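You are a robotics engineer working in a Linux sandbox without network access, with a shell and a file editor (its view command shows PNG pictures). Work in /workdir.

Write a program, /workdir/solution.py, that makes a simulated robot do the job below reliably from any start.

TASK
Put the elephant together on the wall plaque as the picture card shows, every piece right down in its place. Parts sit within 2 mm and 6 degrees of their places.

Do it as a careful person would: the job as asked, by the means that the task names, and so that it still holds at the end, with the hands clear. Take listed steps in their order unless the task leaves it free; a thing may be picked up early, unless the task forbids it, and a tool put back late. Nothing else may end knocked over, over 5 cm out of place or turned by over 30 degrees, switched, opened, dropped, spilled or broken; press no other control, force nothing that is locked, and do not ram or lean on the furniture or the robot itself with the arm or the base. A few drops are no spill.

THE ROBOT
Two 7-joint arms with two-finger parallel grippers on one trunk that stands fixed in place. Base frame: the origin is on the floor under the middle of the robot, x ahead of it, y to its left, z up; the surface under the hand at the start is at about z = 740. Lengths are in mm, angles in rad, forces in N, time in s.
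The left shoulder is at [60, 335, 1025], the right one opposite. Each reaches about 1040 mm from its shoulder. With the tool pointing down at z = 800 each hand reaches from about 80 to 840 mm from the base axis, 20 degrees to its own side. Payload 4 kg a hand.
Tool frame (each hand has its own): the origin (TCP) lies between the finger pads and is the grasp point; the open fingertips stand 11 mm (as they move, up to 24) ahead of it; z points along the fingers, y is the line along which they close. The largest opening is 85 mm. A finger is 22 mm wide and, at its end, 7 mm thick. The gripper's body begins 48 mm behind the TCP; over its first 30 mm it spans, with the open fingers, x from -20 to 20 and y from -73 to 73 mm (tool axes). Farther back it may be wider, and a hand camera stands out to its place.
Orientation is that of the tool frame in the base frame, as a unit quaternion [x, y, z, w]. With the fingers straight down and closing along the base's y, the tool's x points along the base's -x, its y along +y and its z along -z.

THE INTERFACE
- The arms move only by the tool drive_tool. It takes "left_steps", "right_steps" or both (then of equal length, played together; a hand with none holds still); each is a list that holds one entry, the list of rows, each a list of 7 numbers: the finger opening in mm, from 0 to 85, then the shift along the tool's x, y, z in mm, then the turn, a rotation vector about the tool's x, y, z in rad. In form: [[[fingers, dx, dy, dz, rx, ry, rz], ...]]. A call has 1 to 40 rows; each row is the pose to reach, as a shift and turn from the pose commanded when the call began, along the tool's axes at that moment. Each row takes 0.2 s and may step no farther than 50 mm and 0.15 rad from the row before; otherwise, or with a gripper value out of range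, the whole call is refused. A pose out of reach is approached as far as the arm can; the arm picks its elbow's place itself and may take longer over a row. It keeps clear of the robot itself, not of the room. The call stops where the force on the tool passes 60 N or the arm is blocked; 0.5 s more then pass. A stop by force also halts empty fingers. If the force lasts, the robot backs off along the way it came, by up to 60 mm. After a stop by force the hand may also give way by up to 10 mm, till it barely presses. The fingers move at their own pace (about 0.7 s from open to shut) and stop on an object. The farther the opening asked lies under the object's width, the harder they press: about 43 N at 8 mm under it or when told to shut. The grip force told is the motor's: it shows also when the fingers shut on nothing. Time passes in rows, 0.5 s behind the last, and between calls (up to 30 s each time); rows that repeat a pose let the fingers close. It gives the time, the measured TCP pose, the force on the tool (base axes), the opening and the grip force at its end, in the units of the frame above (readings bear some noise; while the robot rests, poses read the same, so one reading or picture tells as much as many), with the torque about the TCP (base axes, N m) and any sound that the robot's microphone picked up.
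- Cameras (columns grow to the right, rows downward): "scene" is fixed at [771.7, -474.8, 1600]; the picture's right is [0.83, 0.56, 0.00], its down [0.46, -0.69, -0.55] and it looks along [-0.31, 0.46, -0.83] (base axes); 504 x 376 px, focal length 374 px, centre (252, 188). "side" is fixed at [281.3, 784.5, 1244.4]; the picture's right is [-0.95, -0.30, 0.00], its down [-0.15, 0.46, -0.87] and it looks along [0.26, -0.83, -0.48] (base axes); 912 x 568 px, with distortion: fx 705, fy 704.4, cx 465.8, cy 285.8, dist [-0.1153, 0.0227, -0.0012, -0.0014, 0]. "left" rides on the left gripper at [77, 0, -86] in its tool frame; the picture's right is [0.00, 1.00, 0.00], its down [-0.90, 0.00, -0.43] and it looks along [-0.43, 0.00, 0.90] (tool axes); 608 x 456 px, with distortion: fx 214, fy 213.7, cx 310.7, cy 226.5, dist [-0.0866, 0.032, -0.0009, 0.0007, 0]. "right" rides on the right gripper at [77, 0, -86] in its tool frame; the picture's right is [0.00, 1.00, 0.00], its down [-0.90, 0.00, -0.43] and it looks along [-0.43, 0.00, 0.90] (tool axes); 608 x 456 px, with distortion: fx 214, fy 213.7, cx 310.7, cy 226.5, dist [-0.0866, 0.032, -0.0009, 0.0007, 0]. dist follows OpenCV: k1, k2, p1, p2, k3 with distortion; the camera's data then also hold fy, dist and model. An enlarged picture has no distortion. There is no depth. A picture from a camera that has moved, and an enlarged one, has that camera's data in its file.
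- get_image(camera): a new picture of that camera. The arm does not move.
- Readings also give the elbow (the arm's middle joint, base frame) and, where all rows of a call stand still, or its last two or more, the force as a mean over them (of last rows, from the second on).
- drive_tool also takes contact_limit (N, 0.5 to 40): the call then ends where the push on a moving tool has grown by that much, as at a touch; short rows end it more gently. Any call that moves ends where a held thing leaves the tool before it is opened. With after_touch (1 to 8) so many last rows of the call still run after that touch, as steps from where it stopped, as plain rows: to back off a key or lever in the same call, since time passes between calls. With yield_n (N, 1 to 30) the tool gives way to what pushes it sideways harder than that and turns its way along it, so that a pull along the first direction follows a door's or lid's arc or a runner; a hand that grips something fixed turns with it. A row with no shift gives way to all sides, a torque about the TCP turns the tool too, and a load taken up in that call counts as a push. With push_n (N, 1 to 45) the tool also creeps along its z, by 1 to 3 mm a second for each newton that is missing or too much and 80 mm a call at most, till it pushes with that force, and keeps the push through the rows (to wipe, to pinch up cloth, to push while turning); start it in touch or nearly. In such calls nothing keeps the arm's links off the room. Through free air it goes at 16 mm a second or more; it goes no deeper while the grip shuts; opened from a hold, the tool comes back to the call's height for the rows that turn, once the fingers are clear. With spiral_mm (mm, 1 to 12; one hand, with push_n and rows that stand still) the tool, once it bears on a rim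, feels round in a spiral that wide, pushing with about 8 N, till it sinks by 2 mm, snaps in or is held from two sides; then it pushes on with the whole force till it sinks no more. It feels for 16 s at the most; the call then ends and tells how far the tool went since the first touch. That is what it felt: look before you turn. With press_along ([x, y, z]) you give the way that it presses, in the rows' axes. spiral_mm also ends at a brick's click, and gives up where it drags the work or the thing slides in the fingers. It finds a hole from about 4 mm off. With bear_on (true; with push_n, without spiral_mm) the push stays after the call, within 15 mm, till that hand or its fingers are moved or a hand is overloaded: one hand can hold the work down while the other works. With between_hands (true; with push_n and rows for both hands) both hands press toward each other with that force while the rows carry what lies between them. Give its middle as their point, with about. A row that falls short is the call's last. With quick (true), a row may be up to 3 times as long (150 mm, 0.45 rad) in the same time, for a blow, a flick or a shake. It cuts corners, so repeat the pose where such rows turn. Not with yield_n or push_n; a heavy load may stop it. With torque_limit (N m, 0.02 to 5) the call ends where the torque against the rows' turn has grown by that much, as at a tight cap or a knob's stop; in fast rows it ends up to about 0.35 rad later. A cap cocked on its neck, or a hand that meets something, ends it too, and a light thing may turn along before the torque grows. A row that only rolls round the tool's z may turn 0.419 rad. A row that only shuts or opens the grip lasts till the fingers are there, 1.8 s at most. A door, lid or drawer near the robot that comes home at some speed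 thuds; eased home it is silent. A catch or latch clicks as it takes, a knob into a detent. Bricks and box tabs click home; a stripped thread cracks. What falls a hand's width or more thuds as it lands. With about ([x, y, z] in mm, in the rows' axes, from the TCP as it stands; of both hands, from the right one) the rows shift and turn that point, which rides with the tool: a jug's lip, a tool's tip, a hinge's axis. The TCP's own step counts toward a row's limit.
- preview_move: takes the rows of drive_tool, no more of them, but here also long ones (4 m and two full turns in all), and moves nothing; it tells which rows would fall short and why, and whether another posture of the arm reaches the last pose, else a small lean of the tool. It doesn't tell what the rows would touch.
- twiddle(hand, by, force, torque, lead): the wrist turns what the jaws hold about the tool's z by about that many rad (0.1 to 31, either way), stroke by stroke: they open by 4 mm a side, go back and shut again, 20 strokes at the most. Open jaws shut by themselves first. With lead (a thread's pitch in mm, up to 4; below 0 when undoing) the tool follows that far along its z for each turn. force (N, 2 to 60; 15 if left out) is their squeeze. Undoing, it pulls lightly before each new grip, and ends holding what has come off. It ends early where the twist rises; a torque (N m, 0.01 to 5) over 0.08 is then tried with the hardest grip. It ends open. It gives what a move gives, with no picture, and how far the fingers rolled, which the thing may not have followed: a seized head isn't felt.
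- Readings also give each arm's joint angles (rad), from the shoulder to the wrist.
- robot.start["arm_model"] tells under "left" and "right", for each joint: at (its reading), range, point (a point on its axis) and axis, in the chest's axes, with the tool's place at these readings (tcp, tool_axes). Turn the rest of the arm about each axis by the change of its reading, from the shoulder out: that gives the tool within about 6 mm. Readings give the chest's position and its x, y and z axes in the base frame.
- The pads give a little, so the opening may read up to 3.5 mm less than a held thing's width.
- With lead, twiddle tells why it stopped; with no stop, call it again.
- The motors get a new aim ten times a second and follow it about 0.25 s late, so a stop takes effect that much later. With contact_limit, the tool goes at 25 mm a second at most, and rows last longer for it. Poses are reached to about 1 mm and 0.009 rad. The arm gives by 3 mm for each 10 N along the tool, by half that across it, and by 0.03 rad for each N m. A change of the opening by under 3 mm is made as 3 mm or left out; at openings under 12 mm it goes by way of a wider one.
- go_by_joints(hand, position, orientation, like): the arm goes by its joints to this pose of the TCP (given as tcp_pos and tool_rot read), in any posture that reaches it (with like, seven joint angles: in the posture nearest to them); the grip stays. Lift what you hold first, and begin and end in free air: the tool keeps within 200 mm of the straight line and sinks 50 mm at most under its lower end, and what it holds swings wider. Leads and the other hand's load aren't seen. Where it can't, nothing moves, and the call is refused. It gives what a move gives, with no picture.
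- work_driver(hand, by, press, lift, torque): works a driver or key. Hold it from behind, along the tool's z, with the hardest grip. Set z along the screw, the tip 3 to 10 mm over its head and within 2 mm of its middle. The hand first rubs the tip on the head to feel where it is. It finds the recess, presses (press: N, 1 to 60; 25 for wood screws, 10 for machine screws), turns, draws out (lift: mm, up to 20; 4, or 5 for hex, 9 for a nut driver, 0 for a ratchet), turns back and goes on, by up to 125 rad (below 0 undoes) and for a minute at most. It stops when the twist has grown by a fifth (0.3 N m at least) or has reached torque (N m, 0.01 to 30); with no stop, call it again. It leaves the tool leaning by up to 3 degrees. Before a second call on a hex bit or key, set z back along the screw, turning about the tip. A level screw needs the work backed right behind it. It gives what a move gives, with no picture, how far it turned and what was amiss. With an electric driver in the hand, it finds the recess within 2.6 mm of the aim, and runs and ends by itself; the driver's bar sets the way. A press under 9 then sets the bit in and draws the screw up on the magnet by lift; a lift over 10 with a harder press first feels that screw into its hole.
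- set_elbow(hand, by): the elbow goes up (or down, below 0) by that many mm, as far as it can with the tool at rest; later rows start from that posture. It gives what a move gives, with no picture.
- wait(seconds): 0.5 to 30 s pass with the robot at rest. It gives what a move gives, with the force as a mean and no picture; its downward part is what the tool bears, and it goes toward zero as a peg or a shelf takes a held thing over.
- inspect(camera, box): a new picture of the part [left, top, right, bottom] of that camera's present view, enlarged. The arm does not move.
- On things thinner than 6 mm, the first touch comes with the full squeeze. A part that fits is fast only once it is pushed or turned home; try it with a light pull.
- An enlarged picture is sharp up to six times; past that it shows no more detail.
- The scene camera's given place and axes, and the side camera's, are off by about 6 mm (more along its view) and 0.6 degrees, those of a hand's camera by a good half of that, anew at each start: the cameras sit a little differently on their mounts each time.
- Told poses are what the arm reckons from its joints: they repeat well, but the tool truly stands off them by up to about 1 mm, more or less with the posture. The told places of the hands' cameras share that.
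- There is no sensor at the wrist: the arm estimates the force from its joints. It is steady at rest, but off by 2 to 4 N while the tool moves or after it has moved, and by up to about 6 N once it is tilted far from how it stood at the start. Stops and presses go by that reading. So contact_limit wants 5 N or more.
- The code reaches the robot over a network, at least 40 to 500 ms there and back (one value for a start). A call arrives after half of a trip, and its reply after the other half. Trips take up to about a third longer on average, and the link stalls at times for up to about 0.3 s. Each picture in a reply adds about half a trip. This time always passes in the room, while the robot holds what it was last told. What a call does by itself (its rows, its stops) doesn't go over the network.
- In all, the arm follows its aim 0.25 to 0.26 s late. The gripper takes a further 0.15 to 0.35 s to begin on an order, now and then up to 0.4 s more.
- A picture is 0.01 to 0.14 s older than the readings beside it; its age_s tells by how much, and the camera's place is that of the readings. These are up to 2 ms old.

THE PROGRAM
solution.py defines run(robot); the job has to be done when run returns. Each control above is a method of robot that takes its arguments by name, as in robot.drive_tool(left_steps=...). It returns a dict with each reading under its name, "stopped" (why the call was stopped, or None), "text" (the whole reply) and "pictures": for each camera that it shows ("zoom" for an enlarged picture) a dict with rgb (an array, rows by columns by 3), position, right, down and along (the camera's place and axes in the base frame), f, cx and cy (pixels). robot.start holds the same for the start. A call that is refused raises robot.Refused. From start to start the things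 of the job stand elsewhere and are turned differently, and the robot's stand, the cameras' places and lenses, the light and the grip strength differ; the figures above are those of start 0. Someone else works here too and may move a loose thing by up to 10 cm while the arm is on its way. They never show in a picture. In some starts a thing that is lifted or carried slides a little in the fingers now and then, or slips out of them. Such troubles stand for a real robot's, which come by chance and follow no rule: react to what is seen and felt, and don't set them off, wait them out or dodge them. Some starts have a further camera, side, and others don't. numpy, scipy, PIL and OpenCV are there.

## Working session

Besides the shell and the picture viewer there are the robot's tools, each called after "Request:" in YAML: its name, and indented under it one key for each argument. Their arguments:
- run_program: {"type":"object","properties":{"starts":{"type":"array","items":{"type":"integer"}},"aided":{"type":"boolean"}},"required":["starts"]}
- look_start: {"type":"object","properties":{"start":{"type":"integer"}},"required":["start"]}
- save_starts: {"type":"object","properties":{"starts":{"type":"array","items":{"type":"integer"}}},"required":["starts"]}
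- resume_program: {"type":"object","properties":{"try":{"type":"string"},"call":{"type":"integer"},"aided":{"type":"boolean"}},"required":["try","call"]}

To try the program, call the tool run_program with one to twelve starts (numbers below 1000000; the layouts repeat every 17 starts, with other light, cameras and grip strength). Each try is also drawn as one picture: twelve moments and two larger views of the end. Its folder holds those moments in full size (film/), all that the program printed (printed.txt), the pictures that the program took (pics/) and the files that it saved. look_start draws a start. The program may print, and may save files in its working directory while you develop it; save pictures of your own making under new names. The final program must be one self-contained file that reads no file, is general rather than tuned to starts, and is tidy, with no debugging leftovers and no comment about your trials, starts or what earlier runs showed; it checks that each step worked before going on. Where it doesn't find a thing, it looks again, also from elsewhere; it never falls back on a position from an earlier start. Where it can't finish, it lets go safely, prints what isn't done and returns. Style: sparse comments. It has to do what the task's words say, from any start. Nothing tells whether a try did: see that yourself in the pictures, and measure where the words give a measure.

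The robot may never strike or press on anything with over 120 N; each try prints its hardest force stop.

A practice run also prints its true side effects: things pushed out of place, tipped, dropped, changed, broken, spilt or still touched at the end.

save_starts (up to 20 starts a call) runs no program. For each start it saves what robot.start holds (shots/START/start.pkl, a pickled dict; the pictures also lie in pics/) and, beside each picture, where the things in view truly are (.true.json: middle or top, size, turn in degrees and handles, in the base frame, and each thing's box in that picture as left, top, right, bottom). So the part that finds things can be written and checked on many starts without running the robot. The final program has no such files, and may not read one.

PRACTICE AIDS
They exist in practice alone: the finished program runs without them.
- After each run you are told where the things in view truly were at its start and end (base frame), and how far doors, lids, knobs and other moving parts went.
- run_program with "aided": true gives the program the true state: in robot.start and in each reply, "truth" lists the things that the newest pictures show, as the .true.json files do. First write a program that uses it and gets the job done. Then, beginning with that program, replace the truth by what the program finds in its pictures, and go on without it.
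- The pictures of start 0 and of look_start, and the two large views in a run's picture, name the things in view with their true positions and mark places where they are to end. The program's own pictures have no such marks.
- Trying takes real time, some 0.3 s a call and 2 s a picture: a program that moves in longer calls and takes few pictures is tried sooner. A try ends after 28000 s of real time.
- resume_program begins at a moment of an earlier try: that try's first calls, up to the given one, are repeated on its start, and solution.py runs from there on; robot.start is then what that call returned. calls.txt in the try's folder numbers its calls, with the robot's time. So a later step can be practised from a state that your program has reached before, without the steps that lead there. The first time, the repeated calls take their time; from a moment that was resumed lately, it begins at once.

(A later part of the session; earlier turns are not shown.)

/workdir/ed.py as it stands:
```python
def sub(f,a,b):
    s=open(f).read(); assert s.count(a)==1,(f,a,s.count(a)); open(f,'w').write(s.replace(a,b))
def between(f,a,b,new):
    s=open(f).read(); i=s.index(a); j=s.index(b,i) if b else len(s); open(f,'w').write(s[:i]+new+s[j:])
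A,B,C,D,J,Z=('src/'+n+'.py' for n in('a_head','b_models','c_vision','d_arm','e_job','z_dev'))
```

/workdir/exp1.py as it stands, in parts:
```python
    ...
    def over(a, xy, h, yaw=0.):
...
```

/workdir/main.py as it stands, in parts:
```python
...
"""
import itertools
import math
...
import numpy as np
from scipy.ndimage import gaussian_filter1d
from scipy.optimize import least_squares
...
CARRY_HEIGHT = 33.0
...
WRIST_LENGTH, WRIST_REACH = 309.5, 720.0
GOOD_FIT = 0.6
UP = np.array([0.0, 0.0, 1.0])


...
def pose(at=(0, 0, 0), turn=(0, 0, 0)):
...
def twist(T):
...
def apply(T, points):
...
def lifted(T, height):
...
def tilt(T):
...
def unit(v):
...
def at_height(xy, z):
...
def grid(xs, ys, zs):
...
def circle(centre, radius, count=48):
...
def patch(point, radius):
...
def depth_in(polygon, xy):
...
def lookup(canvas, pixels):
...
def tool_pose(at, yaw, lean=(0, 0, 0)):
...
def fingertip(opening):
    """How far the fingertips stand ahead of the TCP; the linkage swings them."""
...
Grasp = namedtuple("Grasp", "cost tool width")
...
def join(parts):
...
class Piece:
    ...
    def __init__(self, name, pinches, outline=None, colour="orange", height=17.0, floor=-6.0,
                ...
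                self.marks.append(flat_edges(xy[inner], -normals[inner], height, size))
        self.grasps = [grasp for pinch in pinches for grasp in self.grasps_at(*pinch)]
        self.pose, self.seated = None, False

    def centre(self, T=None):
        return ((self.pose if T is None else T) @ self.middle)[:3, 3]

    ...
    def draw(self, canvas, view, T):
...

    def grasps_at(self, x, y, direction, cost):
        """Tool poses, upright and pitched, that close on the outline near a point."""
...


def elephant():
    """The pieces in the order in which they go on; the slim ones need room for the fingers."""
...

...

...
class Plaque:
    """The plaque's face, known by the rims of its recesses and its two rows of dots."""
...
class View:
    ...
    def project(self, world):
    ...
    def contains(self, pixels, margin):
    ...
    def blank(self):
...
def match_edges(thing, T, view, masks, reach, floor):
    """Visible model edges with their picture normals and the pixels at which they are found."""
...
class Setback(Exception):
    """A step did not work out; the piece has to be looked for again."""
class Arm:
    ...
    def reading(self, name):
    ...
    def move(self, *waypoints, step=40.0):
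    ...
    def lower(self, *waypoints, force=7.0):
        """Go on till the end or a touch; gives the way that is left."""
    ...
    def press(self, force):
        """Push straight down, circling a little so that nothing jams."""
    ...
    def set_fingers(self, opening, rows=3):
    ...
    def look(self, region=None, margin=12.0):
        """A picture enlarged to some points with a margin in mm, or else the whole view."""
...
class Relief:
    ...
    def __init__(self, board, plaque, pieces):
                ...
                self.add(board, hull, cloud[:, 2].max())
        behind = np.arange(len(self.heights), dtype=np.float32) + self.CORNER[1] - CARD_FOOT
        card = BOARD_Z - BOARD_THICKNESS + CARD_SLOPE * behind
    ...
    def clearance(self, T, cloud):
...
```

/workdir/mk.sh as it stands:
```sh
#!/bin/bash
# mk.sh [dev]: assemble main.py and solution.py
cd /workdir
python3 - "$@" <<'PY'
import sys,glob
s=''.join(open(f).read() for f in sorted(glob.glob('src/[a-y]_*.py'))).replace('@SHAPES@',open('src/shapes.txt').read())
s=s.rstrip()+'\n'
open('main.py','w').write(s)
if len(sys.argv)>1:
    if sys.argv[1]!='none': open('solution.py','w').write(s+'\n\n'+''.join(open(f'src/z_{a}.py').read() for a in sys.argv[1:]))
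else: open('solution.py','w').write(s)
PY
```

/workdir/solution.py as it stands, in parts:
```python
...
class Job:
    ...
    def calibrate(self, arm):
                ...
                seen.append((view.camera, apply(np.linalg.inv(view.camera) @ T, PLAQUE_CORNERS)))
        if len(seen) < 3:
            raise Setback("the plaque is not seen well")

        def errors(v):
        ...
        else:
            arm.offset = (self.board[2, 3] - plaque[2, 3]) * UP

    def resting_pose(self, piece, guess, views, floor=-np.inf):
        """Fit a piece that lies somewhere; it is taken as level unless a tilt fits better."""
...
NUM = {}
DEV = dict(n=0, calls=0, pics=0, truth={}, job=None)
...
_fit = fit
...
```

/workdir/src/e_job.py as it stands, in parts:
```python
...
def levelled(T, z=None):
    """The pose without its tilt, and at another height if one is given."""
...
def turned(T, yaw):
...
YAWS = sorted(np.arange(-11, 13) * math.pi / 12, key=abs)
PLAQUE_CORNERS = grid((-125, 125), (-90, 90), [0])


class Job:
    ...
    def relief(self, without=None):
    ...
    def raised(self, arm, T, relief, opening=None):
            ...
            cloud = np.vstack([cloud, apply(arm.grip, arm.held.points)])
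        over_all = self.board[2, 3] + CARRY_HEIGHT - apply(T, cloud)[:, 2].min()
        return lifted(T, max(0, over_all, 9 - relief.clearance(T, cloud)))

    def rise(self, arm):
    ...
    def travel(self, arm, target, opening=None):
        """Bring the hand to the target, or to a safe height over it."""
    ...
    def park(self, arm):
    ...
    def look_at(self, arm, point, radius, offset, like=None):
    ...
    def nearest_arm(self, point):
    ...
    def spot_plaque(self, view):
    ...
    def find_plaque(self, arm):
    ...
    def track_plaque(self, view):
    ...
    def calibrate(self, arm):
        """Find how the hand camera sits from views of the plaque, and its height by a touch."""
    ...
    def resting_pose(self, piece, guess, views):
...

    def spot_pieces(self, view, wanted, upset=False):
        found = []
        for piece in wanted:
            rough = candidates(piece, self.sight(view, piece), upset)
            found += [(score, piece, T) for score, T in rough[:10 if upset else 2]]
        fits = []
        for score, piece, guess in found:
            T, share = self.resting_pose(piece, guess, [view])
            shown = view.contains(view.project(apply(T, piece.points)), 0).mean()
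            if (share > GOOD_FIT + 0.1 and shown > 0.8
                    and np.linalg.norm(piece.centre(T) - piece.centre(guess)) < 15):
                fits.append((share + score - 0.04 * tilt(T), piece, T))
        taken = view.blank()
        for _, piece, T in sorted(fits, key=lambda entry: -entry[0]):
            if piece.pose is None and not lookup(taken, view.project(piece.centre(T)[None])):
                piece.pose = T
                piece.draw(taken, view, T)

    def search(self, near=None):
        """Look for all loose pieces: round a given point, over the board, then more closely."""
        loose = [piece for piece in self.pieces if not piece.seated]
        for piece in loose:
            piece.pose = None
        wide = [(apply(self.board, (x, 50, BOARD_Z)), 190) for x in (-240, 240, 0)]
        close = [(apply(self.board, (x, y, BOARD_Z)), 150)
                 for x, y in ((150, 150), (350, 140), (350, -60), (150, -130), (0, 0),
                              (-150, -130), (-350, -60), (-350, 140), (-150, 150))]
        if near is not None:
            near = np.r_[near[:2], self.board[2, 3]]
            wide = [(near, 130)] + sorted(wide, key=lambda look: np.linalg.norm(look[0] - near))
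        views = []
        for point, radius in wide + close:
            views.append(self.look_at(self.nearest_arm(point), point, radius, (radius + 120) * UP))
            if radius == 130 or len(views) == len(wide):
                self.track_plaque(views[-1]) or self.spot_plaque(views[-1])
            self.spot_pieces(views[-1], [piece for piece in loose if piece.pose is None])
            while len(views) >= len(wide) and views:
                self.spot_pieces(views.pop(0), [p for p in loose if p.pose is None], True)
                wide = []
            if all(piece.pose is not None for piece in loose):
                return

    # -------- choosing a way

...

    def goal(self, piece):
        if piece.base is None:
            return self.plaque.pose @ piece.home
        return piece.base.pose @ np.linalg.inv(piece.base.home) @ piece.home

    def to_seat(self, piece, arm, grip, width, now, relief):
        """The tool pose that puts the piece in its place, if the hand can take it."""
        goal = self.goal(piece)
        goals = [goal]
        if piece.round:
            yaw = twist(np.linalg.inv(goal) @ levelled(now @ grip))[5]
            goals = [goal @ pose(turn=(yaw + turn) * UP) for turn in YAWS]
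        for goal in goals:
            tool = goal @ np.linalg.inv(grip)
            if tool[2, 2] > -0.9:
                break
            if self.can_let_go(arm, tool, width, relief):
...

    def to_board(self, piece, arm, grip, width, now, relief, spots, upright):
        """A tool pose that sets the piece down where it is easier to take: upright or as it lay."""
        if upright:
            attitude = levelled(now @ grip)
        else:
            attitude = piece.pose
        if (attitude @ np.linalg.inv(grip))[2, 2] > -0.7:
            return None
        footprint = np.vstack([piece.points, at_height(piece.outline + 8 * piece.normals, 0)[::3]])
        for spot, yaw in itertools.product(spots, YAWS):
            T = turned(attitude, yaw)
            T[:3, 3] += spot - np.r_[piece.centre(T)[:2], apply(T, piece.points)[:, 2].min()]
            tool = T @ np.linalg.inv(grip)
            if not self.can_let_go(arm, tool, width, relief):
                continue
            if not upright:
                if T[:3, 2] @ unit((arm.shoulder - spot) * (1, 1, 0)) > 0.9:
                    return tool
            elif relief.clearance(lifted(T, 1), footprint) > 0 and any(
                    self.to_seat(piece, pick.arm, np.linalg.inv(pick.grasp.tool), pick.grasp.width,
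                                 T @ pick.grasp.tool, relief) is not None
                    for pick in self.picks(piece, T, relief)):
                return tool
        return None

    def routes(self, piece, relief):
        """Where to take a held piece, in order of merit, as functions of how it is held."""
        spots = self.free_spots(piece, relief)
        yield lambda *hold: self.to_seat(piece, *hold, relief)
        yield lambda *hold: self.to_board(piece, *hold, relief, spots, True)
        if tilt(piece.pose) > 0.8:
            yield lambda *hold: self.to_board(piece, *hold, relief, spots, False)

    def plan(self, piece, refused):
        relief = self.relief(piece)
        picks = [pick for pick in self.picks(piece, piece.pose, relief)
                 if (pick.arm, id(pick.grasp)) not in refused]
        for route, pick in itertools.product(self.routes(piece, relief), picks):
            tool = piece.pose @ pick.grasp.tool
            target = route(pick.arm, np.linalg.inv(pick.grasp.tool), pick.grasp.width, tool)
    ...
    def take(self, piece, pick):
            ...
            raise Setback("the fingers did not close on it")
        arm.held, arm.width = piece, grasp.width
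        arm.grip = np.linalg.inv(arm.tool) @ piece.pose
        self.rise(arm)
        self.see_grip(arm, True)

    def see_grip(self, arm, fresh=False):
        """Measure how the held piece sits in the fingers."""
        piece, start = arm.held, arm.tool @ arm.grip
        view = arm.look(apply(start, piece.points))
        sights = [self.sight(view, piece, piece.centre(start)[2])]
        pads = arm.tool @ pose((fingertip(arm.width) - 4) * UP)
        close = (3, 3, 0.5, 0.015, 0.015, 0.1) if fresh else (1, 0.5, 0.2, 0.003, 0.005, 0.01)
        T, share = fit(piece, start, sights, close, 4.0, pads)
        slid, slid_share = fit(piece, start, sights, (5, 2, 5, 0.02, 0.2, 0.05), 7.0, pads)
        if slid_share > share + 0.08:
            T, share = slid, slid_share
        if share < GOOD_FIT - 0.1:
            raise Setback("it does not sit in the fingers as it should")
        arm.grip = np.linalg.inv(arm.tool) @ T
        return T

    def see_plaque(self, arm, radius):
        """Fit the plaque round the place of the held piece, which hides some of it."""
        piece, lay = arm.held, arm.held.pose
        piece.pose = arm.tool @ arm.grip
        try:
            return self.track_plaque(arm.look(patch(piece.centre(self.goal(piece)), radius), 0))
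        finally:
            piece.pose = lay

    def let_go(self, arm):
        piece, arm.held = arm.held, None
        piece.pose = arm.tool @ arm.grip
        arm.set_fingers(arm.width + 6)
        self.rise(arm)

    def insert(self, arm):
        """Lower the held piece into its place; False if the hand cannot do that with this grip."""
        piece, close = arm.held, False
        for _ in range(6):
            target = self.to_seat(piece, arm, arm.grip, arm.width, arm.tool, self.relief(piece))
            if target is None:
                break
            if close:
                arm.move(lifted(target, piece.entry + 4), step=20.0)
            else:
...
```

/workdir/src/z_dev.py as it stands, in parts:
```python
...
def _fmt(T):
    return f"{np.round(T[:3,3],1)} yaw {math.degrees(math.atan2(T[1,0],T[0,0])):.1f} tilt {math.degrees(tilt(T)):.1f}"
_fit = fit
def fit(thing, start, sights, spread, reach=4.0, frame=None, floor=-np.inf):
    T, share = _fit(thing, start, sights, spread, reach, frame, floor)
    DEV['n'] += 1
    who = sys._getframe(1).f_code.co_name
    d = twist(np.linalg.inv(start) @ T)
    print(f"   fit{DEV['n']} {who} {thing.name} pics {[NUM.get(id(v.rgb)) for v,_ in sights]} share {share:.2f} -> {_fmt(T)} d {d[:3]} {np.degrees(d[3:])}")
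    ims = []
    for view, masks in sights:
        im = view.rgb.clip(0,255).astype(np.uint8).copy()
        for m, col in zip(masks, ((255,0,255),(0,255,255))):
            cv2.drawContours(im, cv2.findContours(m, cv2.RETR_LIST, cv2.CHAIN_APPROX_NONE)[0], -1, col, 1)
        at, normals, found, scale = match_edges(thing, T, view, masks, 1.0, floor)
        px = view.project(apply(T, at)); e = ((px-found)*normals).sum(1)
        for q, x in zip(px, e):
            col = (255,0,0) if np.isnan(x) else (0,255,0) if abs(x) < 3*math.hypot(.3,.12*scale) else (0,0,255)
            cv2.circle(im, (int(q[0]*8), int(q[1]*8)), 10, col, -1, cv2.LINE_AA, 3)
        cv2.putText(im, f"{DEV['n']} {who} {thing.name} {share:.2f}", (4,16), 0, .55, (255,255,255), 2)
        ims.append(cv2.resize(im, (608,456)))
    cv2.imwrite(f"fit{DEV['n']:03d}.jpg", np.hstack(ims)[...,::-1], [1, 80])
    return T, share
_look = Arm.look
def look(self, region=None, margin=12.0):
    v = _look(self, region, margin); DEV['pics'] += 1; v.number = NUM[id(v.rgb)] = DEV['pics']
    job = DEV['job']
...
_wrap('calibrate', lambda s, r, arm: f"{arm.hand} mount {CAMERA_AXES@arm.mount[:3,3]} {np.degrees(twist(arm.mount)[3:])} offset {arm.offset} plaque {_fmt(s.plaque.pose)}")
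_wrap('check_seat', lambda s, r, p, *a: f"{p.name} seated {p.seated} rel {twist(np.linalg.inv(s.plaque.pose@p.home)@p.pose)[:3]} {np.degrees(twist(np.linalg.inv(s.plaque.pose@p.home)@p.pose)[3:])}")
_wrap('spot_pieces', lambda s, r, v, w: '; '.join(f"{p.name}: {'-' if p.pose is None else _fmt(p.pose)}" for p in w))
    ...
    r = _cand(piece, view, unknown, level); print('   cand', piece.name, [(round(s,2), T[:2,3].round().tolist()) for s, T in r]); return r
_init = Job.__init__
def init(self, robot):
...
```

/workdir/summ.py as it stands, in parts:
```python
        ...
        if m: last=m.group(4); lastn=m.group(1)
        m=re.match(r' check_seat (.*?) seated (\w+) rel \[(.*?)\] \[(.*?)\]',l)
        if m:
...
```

View /workdir/v/ov.png

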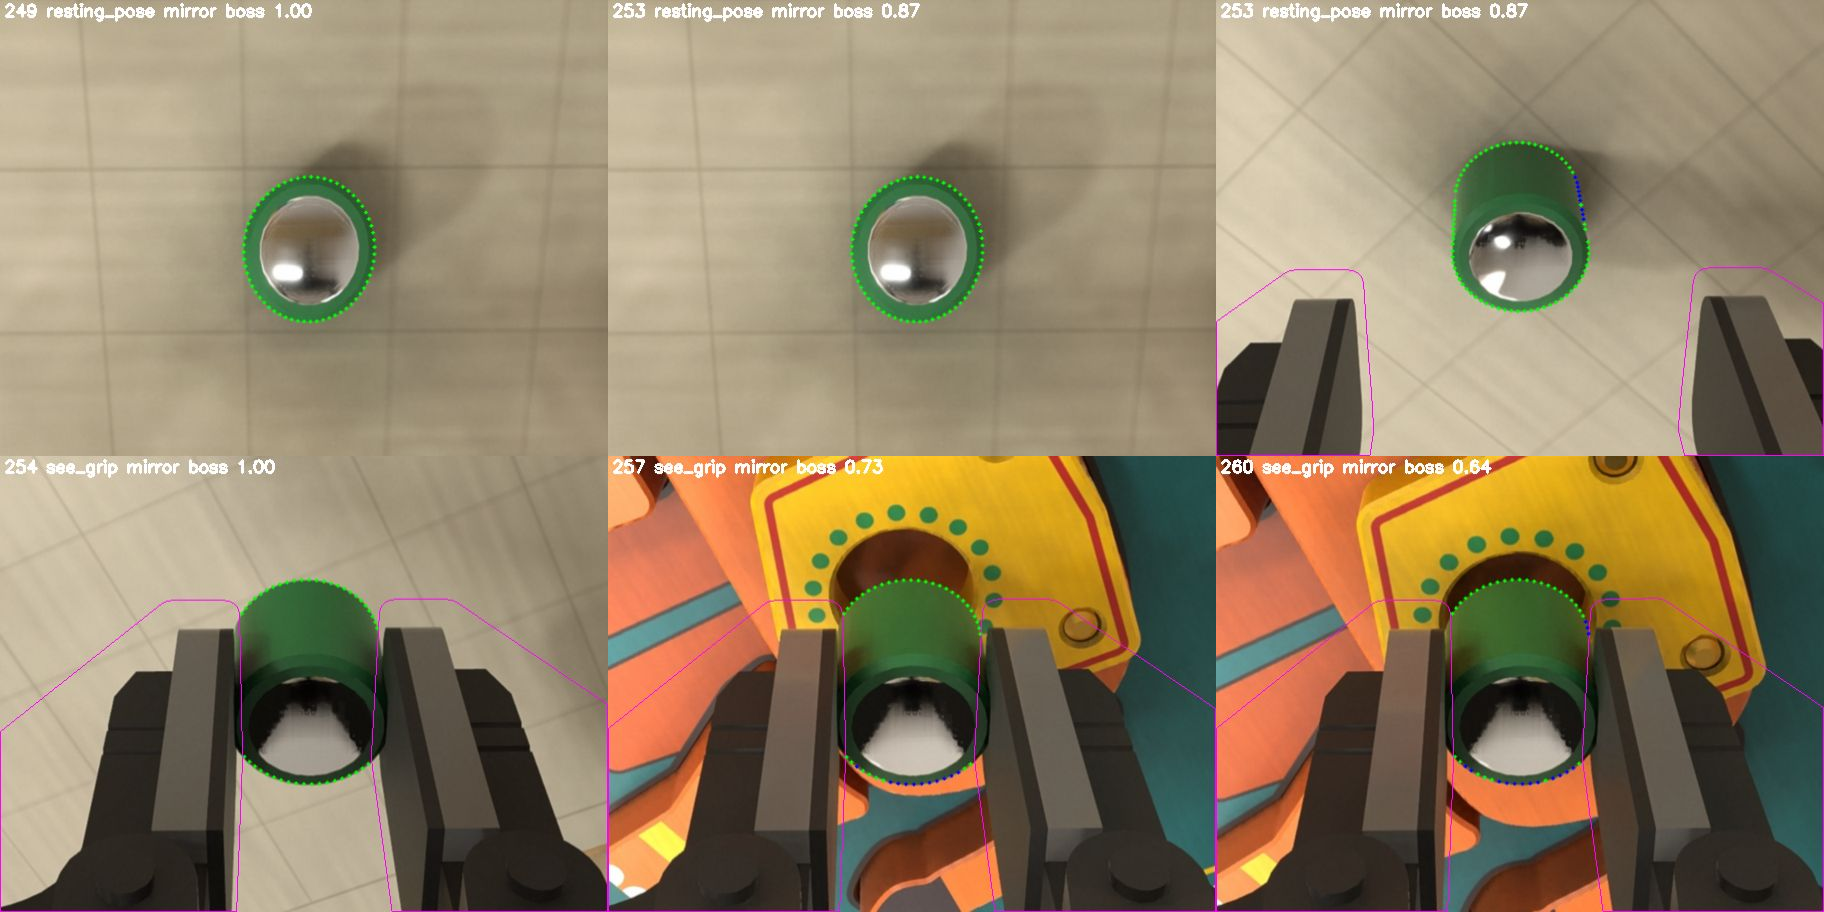

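```bash
cd /workdir && cp -r src src_bak1 && cat > /tmp/e1.py <<'EOF'
exec(open('ed.py').read())
# ---- models: turning grasps
sub(B,'''        self.grasps = [grasp for pinch in pinches for grasp in self.grasps_at(*pinch)]
''','''        self.grasps = [grasp for pinch in pinches for grasp in self.grasps_at(*pinch)]
        if not self.round:
            self.grasps += [grasp for direction in self.stable_sides()
                            for grasp in self.grasps_at(*centre, direction, 1, only_turning=True)]
''')
between(B,'    def grasps_at(','def elephant():','''    def stable_sides(self):
        """Directions in degrees of the sides on which the piece can stand."""
        height = (self.outline @ circle((0, 0), 1, 90).T).max(0)
        lowest = np.flatnonzero(height == minimum_filter1d(height, 7, mode="wrap"))
        return {(4 * k + 90) % 180 for k in lowest}

    def grasps_at(self, x, y, direction, cost, only_turning=False):
        """Tool poses that close on the outline near a point; the steep ones can turn it over."""
        middle = pose((x - self.home[0, 3], y - self.home[1, 3], 0),
                      math.radians(direction - 90) * UP)
        along, across = ((self.outline - middle[:2, 3]) @ middle[:2, :2]).T
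        across = across[np.abs(along) <= 11]
        middle, width = middle @ pose((0, (across.min() + across.max()) / 2, 0)), np.ptp(across)
        free = self.entry + 2 if self.height > self.entry else 2
        # Pitch, height of the fingertips' middle, how far they reach past the point, and cost.
        ways = [(0.7, 10, 0, 6), (0.7, 11, -3, 7), (math.pi / 2, self.height / 2, 4, 6),
                (math.pi - 0.7, self.height - 10, 0, 6)]
        if not only_turning:
            ways += [(0, free, 0, 0), (0, self.height - 5.5, 0, 1.5), (0.15, free + 1.1, 0, 1.5),
                     (0.3, free + 2.8, 0, 3)]
        for (size, z, past, extra), yaw in itertools.product(ways, (0, math.pi)):
            for pitch in {size, -size} if width < 76 else ():
                tips = middle @ tool_pose(z * UP, yaw) @ pose(turn=(0, pitch, 0))
                yield Grasp(cost + extra, tips @ pose((past - fingertip(width - 1)) * UP), width)


''')
sub(A,'import gaussian_filter1d','import gaussian_filter1d, minimum_filter1d')
# ---- relief top
sub(D,'''        behind = np.arange''','''        self.top = self.heights.max()
        behind = np.arange''')
sub(J,'''self.board[2, 3] + CARRY_HEIGHT - apply(T, cloud)[:, 2].min()
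        return lifted(T, max(0, over_all, 9 - relief.clearance(T, cloud)))''','''self.board[2, 3] + max(CARRY_HEIGHT, relief.top + 9)
        return lifted(T, max(0, over_all - apply(T, cloud)[:, 2].min(),
                             9 - relief.clearance(T, cloud)))''')
between(J,'    def spot_pieces(','    # -------- choosing a way','''    def spot_pieces(self, view, wanted, upset=False):
        found = []
        for piece in wanted:
            rough = candidates(piece, self.sight(view, piece), upset or piece.round)
            found += [(score, piece, T) for score, T in rough[:10 if upset or piece.round else 2]]
        fits = []
        for score, piece, guess in found:
            T, share = self.resting_pose(piece, guess, [view])
            shown = view.contains(view.project(apply(T, piece.points)), 0).mean()
            if (share > GOOD_FIT + 0.1 and shown > 0.8
                    and np.linalg.norm(piece.centre(T) - piece.centre(guess)) < 15):
                fits.append((share + score - 0.04 * tilt(T), piece, T))
        taken = view.blank()
        for _, piece, T in sorted(fits, key=lambda entry: -entry[0]):
            if piece.pose is None and not lookup(taken, view.project(piece.centre(T)[None])):
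                piece.pose = T
                piece.draw(taken, view, T)

    def look_down(self, point, radius):
        point = np.r_[point[:2], self.board[2, 3]]
        return self.look_at(self.nearest_arm(point), point, radius, (radius + 120) * UP)

    def search(self, near=None):
        """Find the plaque and all loose pieces anew: widely at first, then from close by."""
        def missing():
            return [piece for piece in self.pieces if piece.pose is None]

        for piece in self.pieces:
            if not piece.seated:
                piece.pose = None
        view = self.look_down(self.plaque.pose[:3, 3], 170)
        if not (self.track_plaque(view) or self.spot_plaque(view)):
            self.find_plaque(self.active)
        self.spot_pieces(view, missing())
        wide = [] if near is None else [(near, 120)]
        wide += [(apply(self.board, (x, 50, 0)), 190) for x in (-240, 240)]
        close = [[(apply(self.board, (x, y, 0)), 150)] for x, y in CLOSE_LOOKS]
        views = [view]
        for looks in [wide, *close]:
            for point, radius in looks:
                if missing():
                    views.append(self.look_down(point, radius))
                    self.spot_pieces(views[-1], missing())
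            while views:
                self.spot_pieces(views.pop(0), missing(), upset=True)

''')
sub(J,'''PLAQUE_CORNERS = grid((-125, 125), (-90, 90), [0])
''','''PLAQUE_CORNERS = at_height(Plaque.outline, 0)
CLOSE_LOOKS = [(150, 150), (350, 140), (350, -60), (150, -130), (0, 0), (-150, -130), (-350, -60),
               (-350, 140), (-150, 150)]
''')
between(J,'    def goal(self','    def to_seat(','''    def goal(self, piece):
        if piece.base is None or not piece.base.seated:
            return self.plaque.pose @ piece.home
        return piece.base.pose @ np.linalg.inv(piece.base.home) @ piece.home

    def in_the_way(self, piece):
        """The loose pieces that lie on the place of this one."""
        to_place = np.linalg.inv(self.goal(piece))
        return [other for other in self.pieces
                if other is not piece and not other.seated and other.pose is not None
                and depth_in(piece.outline, apply(to_place @ other.pose, other.points)[:, :2]).max() > 0]

    def ready(self, piece):
        return (piece.base is None or piece.base.seated) and not self.in_the_way(piece)

''')
between(J,'    def to_board(','    def plan(','''    def to_board(self, piece, arm, grip, width, now, relief, spots, upright):
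        """A tool pose that sets the piece down to be taken anew: upright, or else on its side."""
        attitude = levelled(now @ grip)
        if not upright:
            down = unit(grip[2, :3] * (1, 1, 0))
            attitude = pose(turn=np.array([UP, np.cross(UP, down), -down]))
        if (attitude @ np.linalg.inv(grip))[2, 2] > -0.55:
            return None
        footprint = np.vstack([piece.points, at_height(piece.outline + 8 * piece.normals, 0)[::3]])
        for spot, yaw in itertools.product(spots, YAWS):
            T = turned(attitude, yaw)
            T[:3, 3] += spot - np.r_[piece.centre(T)[:2], apply(T, piece.points)[:, 2].min()]
            tool = T @ np.linalg.inv(grip)
            if not self.can_let_go(arm, tool, width, relief):
                continue
            if not upright:
                if T[:3, 2] @ unit((arm.shoulder - spot) * (1, 1, 0)) > 0.9:
                    return tool
            elif relief.clearance(lifted(T, 1), footprint) > 0 and any(
                    self.to_seat(piece, pick.arm, np.linalg.inv(pick.grasp.tool), pick.grasp.width,
                                 T @ pick.grasp.tool, relief) is not None
                    for pick in self.picks(piece, T, relief)):
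                return tool
        return None

    def routes(self, piece, relief, to_seat):
        """Where to take a piece, in order of merit, as functions of how it is held."""
        if to_seat:
            yield lambda *hold: self.to_seat(piece, *hold, relief)
        spots = self.free_spots(piece, relief)
        yield lambda *hold: self.to_board(piece, *hold, relief, spots, True)
        if tilt(piece.pose) > 0.8:
            yield lambda *hold: self.to_board(piece, *hold, relief, spots, False)

''')
sub(J,'''        for route, pick in itertools.product(self.routes(piece, relief), picks):
''','''        for route, pick in itertools.product(self.routes(piece, relief, self.ready(piece)), picks):
''')
between(J,'    def see_grip(',None,'''    def see_grip(self, arm, fresh=False):
        """Measure how the held piece sits in the fingers, where it may have slid."""
        piece = arm.held
        sights = [self.sight(arm.look(apply(piece.pose, piece.points)), piece)]
        pads = arm.tool @ pose((fingertip(arm.width) - 4) * UP)
        if fresh:
            T, share = fit(piece, piece.pose, sights, (1, 2, 0.4, 0.015, 0.015, 0.1), 3.5, pads)
        else:
            T, share = fit(piece, piece.pose, sights, (0.3, 0.3, 0.2, 0.003, 0.005, 0.01), 1.5, pads)
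        if share < 0.8:
            slides = [pads @ pose(shift) @ np.linalg.inv(pads) @ piece.pose
                      for shift in grid((0, -4, 4), [0], (0, -4, 4))]
            slid, slid_share = max((fit(piece, start, sights, (4, 1, 4, 0.02, 0.06, 0.05), 4.0, pads)
                                    for start in slides), key=lambda result: result[1])
            if slid_share > share + 0.2:
                T, share = slid, slid_share
        if share < GOOD_FIT - 0.1:
            raise Setback("it does not sit in the fingers as it should")
        piece.pose, arm.grip = T, np.linalg.inv(arm.tool) @ T

    def let_go(self, arm):
        arm.held = None
        arm.set_fingers(arm.width + 6)
        self.rise(arm)

    def anchored(self, view):
        """A view in the plaque's frame, which keeps the arm's errors out of a measurement."""
        if not self.track_plaque(view):
            raise Setback("the plaque is not where it was")
        return view.moved(np.linalg.inv(self.plaque.pose))

    def insert(self, arm):
        """Lower the held piece into its place; False if the hand cannot do that with this grip."""
        piece, close = arm.held, False
        for _ in range(6):
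            target = self.to_seat(piece, arm, arm.grip, arm.width, arm.tool, self.relief(piece))
            if target is None:
                break
            if close:
                arm.move(lifted(target, piece.entry + 4), step=20.0)
            else:
                self.travel(arm, target)
            self.anchored(arm.look(patch(piece.centre(self.goal(piece)), 110), 0))
            self.see_grip(arm)
            was, close = target, True
            target = self.to_seat(piece, arm, arm.grip, arm.width, was, self.relief(piece))
            if target is None or np.linalg.norm(arm.tool[:3, 3] - target[:3, 3]) > piece.entry + 7:
                continue
            arm.lower(lifted(target, piece.entry + 2), lifted(target, -3))
            if arm.tool[2, 3] - target[2, 3] > 0.8:
                arm.press(15)
            if arm.tool[2, 3] - target[2, 3] < 2.0:
                return True
            arm.move(lifted(arm.tool, piece.entry + 4))
        return False

    def seat_in(self, piece, anchored_views):
        """The piece's pose if the views show it right down in its place, or else None."""
        views = [view.moved(self.plaque.pose) for view in anchored_views]
        goal = self.goal(piece)
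        T, share = fit(piece, goal, [self.sight(view, piece) for view in views],
                       (0.8, 0.8, 0.6, 1e-4, 1e-4, 0.03), 2.0)
        if share < 0.9:
            free, free_share = self.resting_pose(piece, piece.pose, views)
            if free_share > share + 0.1:
                T, share = free, free_share
        x, y, z, _, _, yaw = twist(np.linalg.inv(goal) @ T)
        if (share > GOOD_FIT and math.hypot(x, y) < 1.9 and z < 1.5 and tilt(T) < 0.05
                and (piece.round or abs(yaw) < 0.08)):
            return levelled(T, goal[2, 3])
        return None

    def check_seat(self, piece, arm):
        """Look at a placed piece from two sides, and from others while it seems out of place."""
        centre = piece.centre(self.goal(piece))
        views = [self.anchored(arm.look(patch(centre, 85), 0))]
        for offset in ((0, 0, 165), (-70, 60, 165), (-70, -60, 165)):
            views.append(self.anchored(self.look_at(arm, centre, 85, np.array(offset))))
            T = self.seat_in(piece, views[-2:])
            if T is not None:
                piece.pose, piece.seated = T, True
                return
        raise Setback("it is not right down in its place")

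    def put_aside(self, arm):
        piece = arm.held
        for route in self.routes(piece, self.relief(piece), False):
            target = route(arm, arm.grip, arm.width, arm.tool)
            if target is not None:
                self.travel(arm, target)
                arm.lower(lifted(target, -8))
                self.let_go(arm)
                return
        raise Setback("there is no place to set it down")

    def handle(self, piece):
        """Move the piece once: into its place, or else to where it can be taken better."""
        arm = self.fetch(piece)
        if self.ready(piece) and self.insert(arm):
            self.let_go(arm)
            self.check_seat(piece, arm)
        else:
            self.put_aside(arm)

    def free_hand(self):
        """Set down whatever the working hand holds, and draw the hand back."""
        arm = self.active
        if arm.held:
            with contextlib.suppress(Setback):
                self.put_aside(arm)
        if arm.held:
            with contextlib.suppress(Setback):
                arm.lower(lifted(arm.tool, -130))
            arm.held = None
        if arm.opening < 85:
            arm.set_fingers(max(arm.opening, arm.reading("opening") + 8))
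        self.rise(arm)

    # -------- the whole job

    def place(self, piece):
        moved, in_doubt = piece, piece.pose is None
        for _ in range(ATTEMPTS):
            try:
                if in_doubt:
                    self.free_hand()
                    self.search(None if moved.pose is None else moved.centre())
                    in_doubt = False
                if piece.pose is None:
                    print(f"The {piece.name} cannot be found.")
                    return
                moved = (self.in_the_way(piece) + [piece])[0]
                self.handle(moved)
                if piece.seated:
                    return
            except (Setback, self.robot.Refused) as setback:
                print(f"{moved.name}: {setback}; looking again")
                in_doubt = True
        self.free_hand()

    def review(self):
        """Check that the uppermost pieces still sit; True if the elephant is whole."""
        arm, centre = self.nearest_arm(self.plaque.pose[:3, 3]), self.plaque.pose[:3, 3].copy()
        views = [self.anchored(self.look_at(arm, centre, 130, np.array([-50, y, 230])))
                 for y in (-70, 70)]
        covered = [piece.base for piece in self.pieces if piece.seated]
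        for piece in self.pieces:
            if piece.seated and piece not in covered and self.seat_in(piece, views) is None:
                try:
                    self.check_seat(piece, arm)
                except Setback as setback:
                    print(f"{piece.name}: {setback}")
                    piece.pose, piece.seated = None, False
        return all(piece.seated for piece in self.pieces)

    def assemble(self):
        self.park(self.arms[1])
        self.active = self.arms[0]
        self.find_plaque(self.arms[0])
        self.board = self.plaque.pose
        for arm in self.arms:
            self.calibrate(arm)
        for _ in range(ROUNDS):
            for piece in self.pieces:
                if not piece.seated and (piece.base is None or piece.base.seated):
                    self.place(piece)
            if self.review():
                return

    def withdraw(self):
        if self.active and self.board is not None:
            self.free_hand()
            self.park(self.active)


def run(robot):
    job = Job(robot)
    for stage in (job.assemble, job.withdraw):
        try:
            stage()
        except (Setback, robot.Refused) as trouble:
            print(f"Stopped early: {trouble}")
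    left = [piece.name for piece in job.pieces if not piece.seated]
    print("Not in place: " + ", ".join(left) if left else "The elephant is together.")
''')
sub(A,'import itertools','import contextlib\nimport itertools')
sub(A,'GOOD_FIT = 0.6\n','GOOD_FIT = 0.6\nATTEMPTS, ROUNDS = 10, 3\n')
sub(J,'''        arm.held, arm.width = piece, grasp.width
        arm.grip = np.linalg.inv(arm.tool) @ piece.pose
''','''        arm.held, arm.width = piece, grasp.width
        arm.grip = np.linalg.inv(arm.tool) @ piece.pose
''')
# ---- dev tail
between(Z,'_fit = fit','_look = Arm.look','''_fit = fit
def fit(thing, start, sights, spread, reach, frame=None):
    T, share = _fit(thing, start, sights, spread, reach, frame)
    DEV['n'] += 1
    who = sys._getframe(1).f_code.co_name
    if who == '<genexpr>': who = 'slid'
    d = twist(np.linalg.inv(start) @ T)
    print(f"   fit{DEV['n']} {who} {thing.name} pics {[NUM.get(id(s.view.rgb)) for s in sights]} share {share:.2f} -> {_fmt(T)} d {d[:3]} {np.degrees(d[3:])}")
    ims = []
    for sight in sights:
        view = sight.view
        im = view.rgb.clip(0,255).astype(np.uint8).copy()
        for m, col in zip(sight[1:3], ((255,0,255),(0,255,255))):
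            cv2.drawContours(im, cv2.findContours(m, cv2.RETR_LIST, cv2.CHAIN_APPROX_NONE)[0], -1, col, 1)
        at, normals, found, scale = match_edges(thing, T, sight, 1.0)
        px = view.project(apply(T, at)); e = ((px-found)*normals).sum(1)
        for q, x in zip(px, e):
            col = (255,0,0) if np.isnan(x) else (0,255,0) if abs(x) < 3*math.hypot(.3,.12*scale) else (0,0,255)
            cv2.circle(im, (int(q[0]*8), int(q[1]*8)), 10, col, -1, cv2.LINE_AA, 3)
        cv2.putText(im, f"{DEV['n']} {who} {thing.name} {share:.2f}", (4,16), 0, .55, (255,255,255), 2)
        ims.append(cv2.resize(im, (608,456)))
    cv2.imwrite(f"fit{DEV['n']:03d}.jpg", np.hstack(ims)[...,::-1], [1, 80])
    return T, share
''')
between(Z,"_wrap('check_seat'",'_init = Job','''_wrap('seat_in', lambda s, r, p, *a: f"{p.name} seated {r is not None} rel {twist(np.linalg.inv(s.plaque.pose@p.home)@(p.pose if r is None else r))[:3]} {np.degrees(twist(np.linalg.inv(s.plaque.pose@p.home)@(p.pose if r is None else r))[3:])}")
_wrap('spot_pieces', lambda s, r, v, w, *a: '; '.join(f"{p.name}: {'-' if p.pose is None else _fmt(p.pose)}" for p in w))
_cand = candidates
def candidates(piece, sight, upset):
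    r = _cand(piece, sight, upset); print('   cand', piece.name, upset, [(round(s,2), T[:2,3].round().tolist(), round(math.degrees(tilt(T)))) for s, T in r[:10]]); return r
''')
sub('summ.py',' check_seat (',' seat_in (')
EOF
python3 /tmp/e1.py && ./mk.sh dev && python3 -c "
exec(open('main.py').read())
for p in elephant(): print(p.name,len(p.grasps),None if p.round else p.stable_sides())
" && python3 -m pyflakes main.py; grep -n "def size_up" -A16 src/e_job.py
```

```text
tail 144 {np.int64(110), np.int64(102)}
trunk 88 {np.int64(90), np.int64(118)}
head 364 {np.int64(34), np.int64(162), np.int64(170), np.int64(14), np.int64(82), np.int64(118), np.int64(94)}
body 100 {np.int64(2), np.int64(74)}
front leg 148 {np.int64(86), np.int64(90), np.int64(2), np.int64(174)}
hind leg 148 {np.int64(106), np.int64(14), np.int64(6), np.int64(114)}
ear 116 {np.int64(98), np.int64(82)}
saddle cloth 176 {np.int64(162), np.int64(90), np.int64(18), np.int64(6)}
mirror boss 336 None
371:    def size_up(self, piece, arm, like):
372-        """A close view from above, or from the end if the piece lies on its side."""
373-        radius = np.abs(piece.outline).max() + 18
374-        axis = piece.pose[:3, 2] * (1, 1, 0) if tilt(piece.pose) > 0.8 else 0
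375-        view = self.look_at(arm, piece.centre(), radius, 175 * UP + 110 * axis, like)
376-        T, share = self.resting_pose(piece, piece.pose, [view])
377-        if share > GOOD_FIT and not piece.round:
378-            piece.pose = T
379-            return view
380-        last, piece.pose = piece.pose, None
381-        self.spot_pieces(view, [piece])
382-        if piece.pose is None:
383-            piece.pose = last
384-            raise Setback("it is not where it was")
385-        return view
386-
387-    def fetch(self, piece):
python3.13: No module named pyflakes
```

```bash
cd /workdir && cat > /tmp/e2.py <<'EOF'
exec(open('ed.py').read())
sub(J,'''        view = self.look_down(self.plaque.pose[:3, 3], 170)
        if not (self.track_plaque(view) or self.spot_plaque(view)):
            self.find_plaque(self.active)
        self.spot_pieces(view, missing())
''','''        views = [self.look_for_plaque()]
        self.spot_pieces(views[0], missing())
''')
sub(J,'''        views = [view]
        for looks''','''        for looks''')
sub(J,'''    def search(self, near=None):''','''    def look_for_plaque(self):
        view = self.look_down(self.plaque.pose[:3, 3], 170)
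        if not (self.track_plaque(view) or self.spot_plaque(view)):
            self.find_plaque(self.active)
        return view

    def search(self, near=None):''')
sub(J,'''        arm, centre = self.nearest_arm(self.plaque.pose[:3, 3]), self.plaque.pose[:3, 3].copy()
''','''        self.look_for_plaque()
        arm, centre = self.active, self.plaque.pose[:3, 3]
''')
sub(J,'''        if len(seen) < 3:
            raise Setback("the plaque is not seen well")
''','''        if len(seen) < 3:
            return False
''')
sub(J,'''            arm.offset = (self.board[2, 3] - plaque[2, 3]) * UP
''','''            arm.offset = (self.board[2, 3] - plaque[2, 3]) * UP
        return True
''')
sub(J,'''            self.calibrate(arm)
        for _ in range(ROUNDS)''','''            if not self.calibrate(arm):
                self.find_plaque(arm)
                if not self.calibrate(arm):
                    raise Setback("the plaque is not seen well")
        for _ in range(ROUNDS)''')
EOF
python3 /tmp/e2.py && ./mk.sh dev && python3 -c "import ast;ast.parse(open('solution.py').read())"
```

```text
(no output)
```

Request:
run_program:
  starts: [1,6,7,8,13,15]
  aided: true

```text
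start 1: the program ran to its end; ended at 442 s after 285 calls; force stops 0; side effects: none; picture: runs/011_start1/film.png
truly, at the start (base frame, mm): body piece middle [489.0, 318.0, 762.0], turned 108.0 degrees; head piece middle [523.0, -143.0, 762.0], turned 11.0 degrees; trunk piece middle [499.0, -290.0, 756.0], turned -80.0 degrees; front leg piece middle [610.0, 336.0, 756.0], turned -10.0 degrees; hind leg piece middle [658.0, -164.0, 756.0], turned -148.0 degrees; tail piece middle [667.0, 259.0, 756.0], turned -2.0 degrees; ear piece middle [744.0, 300.0, 753.0], turned -171.0 degrees; saddle cloth piece middle [621.0, -284.0, 753.0], turned -34.0 degrees; mirror boss middle [728.0, -195.0, 757.0], turned -54.0 degrees; wall plaque middle [590.0, 40.0, 754.0], turned -90.0 degrees; cream project board middle [640.0, 40.0, 744.0], turned -90.0 degrees
truly, at the end (base frame, mm): body piece middle [607.0, 19.0, 768.0], turned -90.0 degrees; head piece middle [619.0, 89.0, 768.0], turned -90.0 degrees; trunk piece middle [619.0, 130.0, 762.0], turned -90.0 degrees; front leg piece middle [552.0, 51.0, 762.0], turned -90.0 degrees; hind leg piece middle [553.0, -21.0, 762.0], turned -90.0 degrees; tail piece middle [593.0, -47.0, 762.0], turned -90.0 degrees; ear piece middle [616.0, 73.0, 776.0], turned -90.0 degrees; saddle cloth piece middle [610.0, 15.0, 776.0], turned -90.0 degrees; mirror boss middle [604.0, 15.0, 780.0], turned -54.0 degrees
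mirror boss: the fingers did not close on it; looking again
The elephant is together.
calls 285 pics 106 cpu 21.495327072

start 6: the program ran to its end; ended at 487 s after 293 calls; force stops 0; side effects: none; picture: runs/011_start6/film.png
truly, at the start (base frame, mm): body piece middle [568.0, 185.0, 762.0], turned -30.0 degrees; head piece middle [516.0, -196.0, 760.0], turned -67.0 degrees; trunk piece middle [582.0, -324.0, 756.0], turned 123.0 degrees; front leg piece middle [660.0, 286.0, 756.0], turned -10.0 degrees; hind leg piece middle [650.0, -178.0, 756.0], turned -97.0 degrees; tail piece middle [750.0, 161.0, 756.0], turned -146.0 degrees; ear piece middle [771.0, 246.0, 753.0], turned -148.0 degrees; saddle cloth piece middle [684.0, -285.0, 753.0], turned -55.0 degrees; mirror boss middle [808.0, -281.0, 757.0], turned 107.0 degrees; wall plaque middle [640.0, -10.0, 754.0], turned -90.0 degrees; cream project board middle [690.0, -10.0, 744.0], turned -90.0 degrees
truly, at the end (base frame, mm): body piece middle [657.0, -30.0, 768.0], turned -90.0 degrees; head piece middle [670.0, 40.0, 768.0], turned -90.0 degrees; trunk piece middle [671.0, 81.0, 762.0], turned -90.0 degrees; front leg piece middle [602.0, 2.0, 762.0], turned -90.0 degrees; hind leg piece middle [603.0, -71.0, 762.0], turned -90.0 degrees; tail piece middle [643.0, -96.0, 762.0], turned -91.0 degrees; ear piece middle [667.0, 24.0, 776.0], turned -90.0 degrees; saddle cloth piece middle [660.0, -35.0, 776.0], turned -90.0 degrees; mirror boss middle [655.0, -34.0, 780.0], turned 107.0 degrees
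trunk: it slipped out of the fingers; looking again
The elephant is together.
calls 293 pics 108 cpu 27.052749051

start 7: the program ran to its end; ended at 420 s after 264 calls; force stops 0; side effects: none; picture: runs/011_start7/film.png
truly, at the start (base frame, mm): body piece middle [502.0, 355.0, 762.0], turned -11.0 degrees; head piece middle [506.0, -96.0, 762.0], turned 133.0 degrees; trunk piece middle [511.0, -207.0, 756.0], turned -57.0 degrees; front leg piece middle [610.0, 386.0, 756.0], turned -10.0 degrees; hind leg piece middle [647.0, -77.0, 756.0], turned -91.0 degrees; tail piece middle [626.0, 273.0, 756.0], turned -125.0 degrees; ear piece middle [727.0, 350.0, 753.0], turned 175.0 degrees; saddle cloth piece middle [634.0, -185.0, 753.0], turned -55.0 degrees; mirror boss middle [703.0, -201.0, 757.0], turned -65.0 degrees; wall plaque middle [590.0, 90.0, 754.0], turned -90.0 degrees; cream project board middle [640.0, 90.0, 744.0], turned -90.0 degrees
truly, at the end (base frame, mm): body piece middle [606.0, 69.0, 768.0], turned -90.0 degrees; head piece middle [620.0, 140.0, 768.0], turned -90.0 degrees; trunk piece middle [620.0, 180.0, 762.0], turned -90.0 degrees; front leg piece middle [551.0, 101.0, 762.0], turned -90.0 degrees; hind leg piece middle [552.0, 29.0, 762.0], turned -90.0 degrees; tail piece middle [592.0, 4.0, 762.0], turned -90.0 degrees; ear piece middle [616.0, 124.0, 776.0], turned -90.0 degrees; saddle cloth piece middle [609.0, 65.0, 776.0], turned -90.0 degrees; mirror boss middle [603.0, 65.0, 780.0], turned -65.0 degrees; wall plaque middle [590.0, 90.0, 754.0], turned -90.0 degrees
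The elephant is together.
calls 264 pics 103 cpu 18.851158126

start 8: the program ran to its end; ended at 669 s after 463 calls; force stops 0; side effects: none; picture: runs/011_start8/film.png
truly, at the start (base frame, mm): body piece middle [501.0, 242.0, 762.0], turned -27.0 degrees; head piece middle [530.0, -150.0, 762.0], turned -140.0 degrees; trunk piece middle [551.0, -301.0, 756.0], turned -153.0 degrees; front leg piece middle [610.0, 336.0, 756.0], turned -10.0 degrees; hind leg piece middle [640.0, -156.0, 756.0], turned 100.0 degrees; tail piece middle [640.0, 243.0, 756.0], turned -57.0 degrees; ear piece middle [739.0, 256.0, 753.0], turned -73.0 degrees; saddle cloth piece middle [715.0, -249.0, 753.0], turned -75.0 degrees; mirror boss middle [451.0, -146.0, 750.0], turned 85.0 degrees; wall plaque middle [590.0, 40.0, 754.0], turned -90.0 degrees; cream project board middle [640.0, 40.0, 744.0], turned -90.0 degrees
truly, at the end (base frame, mm): body piece middle [606.0, 19.0, 768.0], turned -90.0 degrees; head piece middle [620.0, 89.0, 768.0], turned -90.0 degrees; trunk piece middle [620.0, 130.0, 762.0], turned -90.0 degrees; front leg piece middle [551.0, 51.0, 762.0], turned -90.0 degrees; hind leg piece middle [552.0, -20.0, 762.0], turned -90.0 degrees; tail piece middle [593.0, -46.0, 762.0], turned -90.0 degrees; ear piece middle [616.0, 73.0, 776.0], turned -90.0 degrees; saddle cloth piece middle [609.0, 15.0, 776.0], turned -90.0 degrees; mirror boss middle [604.0, 15.0, 780.0], turned 31.0 degrees
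mirror boss: it is not where it was; looking again
mirror boss: there is no way to take it; looking again
mirror boss: there is no way to take it; looking again
The elephant is together.
calls 463 pics 154 cpu 39.081901959

start 13: the program ran to its end; ended at 549 s after 301 calls; force stops 0; side effects: none; picture: runs/011_start13/film.png
truly, at the start (base frame, mm): body piece middle [498.0, 247.0, 762.0], turned 92.0 degrees; head piece middle [500.0, -136.0, 762.0], turned -39.0 degrees; trunk piece middle [519.0, -285.0, 756.0], turned -143.0 degrees; front leg piece middle [610.0, 336.0, 756.0], turned -10.0 degrees; hind leg piece middle [615.0, -146.0, 756.0], turned 50.0 degrees; tail piece middle [633.0, 260.0, 756.0], turned -84.0 degrees; ear piece middle [739.0, 289.0, 753.0], turned 81.0 degrees; saddle cloth piece middle [611.0, -244.0, 753.0], turned 120.0 degrees; mirror boss middle [663.0, -326.0, 750.0], turned -175.0 degrees; wall plaque middle [590.0, 40.0, 754.0], turned -90.0 degrees; cream project board middle [640.0, 40.0, 744.0], turned -90.0 degrees
truly, at the end (base frame, mm): body piece middle [606.0, 19.0, 768.0], turned -90.0 degrees; head piece middle [619.0, 89.0, 768.0], turned -90.0 degrees; trunk piece middle [620.0, 130.0, 762.0], turned -90.0 degrees; front leg piece middle [552.0, 51.0, 762.0], turned -90.0 degrees; hind leg piece middle [552.0, -20.0, 762.0], turned -90.0 degrees; tail piece middle [592.0, -46.0, 762.0], turned -90.0 degrees; ear piece middle [616.0, 73.0, 776.0], turned -90.0 degrees; saddle cloth piece middle [609.0, 15.0, 776.0], turned -89.0 degrees; mirror boss middle [603.0, 15.0, 780.0], turned 129.0 degrees
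The elephant is together.
calls 301 pics 108 cpu 20.640542595

start 15: the program ran to its end; ended at 2506 s after 1233 calls; force stops 0; side effects: none; picture: runs/011_start15/film.png
truly, at the start (base frame, mm): body piece middle [586.0, 257.0, 762.0], turned -70.0 degrees; head piece middle [536.0, -172.0, 762.0], turned -139.0 degrees; trunk piece middle [568.0, -296.0, 756.0], turned -80.0 degrees; front leg piece middle [661.0, 372.0, 756.0], turned -159.0 degrees; hind leg piece middle [632.0, -138.0, 756.0], turned -17.0 degrees; tail piece middle [737.0, 210.0, 756.0], turned -7.0 degrees; ear piece middle [797.0, 319.0, 753.0], turned 125.0 degrees; saddle cloth piece middle [684.0, -236.0, 753.0], turned -55.0 degrees; mirror boss middle [793.0, -270.0, 757.0], turned 176.0 degrees; wall plaque middle [640.0, 40.0, 754.0], turned -90.0 degrees; cream project board middle [690.0, 40.0, 744.0], turned -90.0 degrees
truly, at the end (base frame, mm): body piece middle [560.0, -133.0, 762.0], turned -31.0 degrees; head piece middle [669.0, 90.0, 768.0], turned -90.0 degrees; trunk piece middle [669.0, 130.0, 762.0], turned -90.0 degrees; front leg piece middle [602.0, 51.0, 762.0], turned -90.0 degrees; hind leg piece middle [602.0, -20.0, 762.0], turned -90.0 degrees; tail piece middle [657.0, -2.0, 760.0], turned -133.0 degrees; ear piece middle [666.0, 74.0, 776.0], turned -89.0 degrees; saddle cloth piece middle [684.0, -236.0, 753.0], turned -55.0 degrees; mirror boss middle [793.0, -270.0, 757.0], turned 176.0 degrees
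looking again
trunk: it is not where it was; looking again
trunk: it is not where it was; looking again
trunk: it is not where it was; looking again
tail: there is no way to take it; looking again
tail: there is no way to take it; looking again
tail: there is no way to take it; looking again
tail: there is no way to take it; looking again
tail: there is no way to take it; looking again
tail: it slipped out of the fingers; looking again
tail: there is no way to take it; looking again
tail: there is no way to take it; looking again
tail: there is no way to take it; looking again
tail: there is no way to take it; looking again
tail: there is no way to take it; looking again
tail: it is not where it was; looking again
tail: there is no way to take it; looking again
tail: it is not where it was; looking again
tail: there is no way to take it; looking again
tail: it is not where it was; looking again
tail: there is no way to take it; looking again
tail: it is not where it was; looking again
tail: there is no way to take it; looking again
tail: there is no way to take it; looking again
body: there is no place to set it down; looking again
body: the arm fell short; looking again
tail: it is not where it was; looking again
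tail: there is no way to take it; looking again
tail: there is no way to take it; looking again
tail: it is not where it was; looking again
tail: there is no way to take it; looking again
tail: it is not where it was; looking again
tail: it is not where it was; looking again
tail: it is not where it was; looking again
tail: it is not where it was; looking again
tail: there is no way to take it; looking again
tail: it is not where it was; looking again
tail: it is not where it was; looking again
tail: it is not where it was; looking again
tail: it is not where it was; looking again
tail: it is not where it was; looking again
tail: there is no way to take it; looking again
tail: it is not where it was; looking again
tail: there is no way to take it; looking again
tail: it is not where it was; looking again
tail: it is not where it was; looking again
tail: it is not where it was; looking again
tail: it is not where it was; looking again
tail: it is not where it was; looking again
tail: it is not where it was; looking again
tail: there is no way to take it; looking again
tail: it is not where it was; looking again
tail: there is no way to take it; looking again
Not in place: tail, body, saddle cloth, mirror boss
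calls 1233 pics 461 cpu 442.703094743
```

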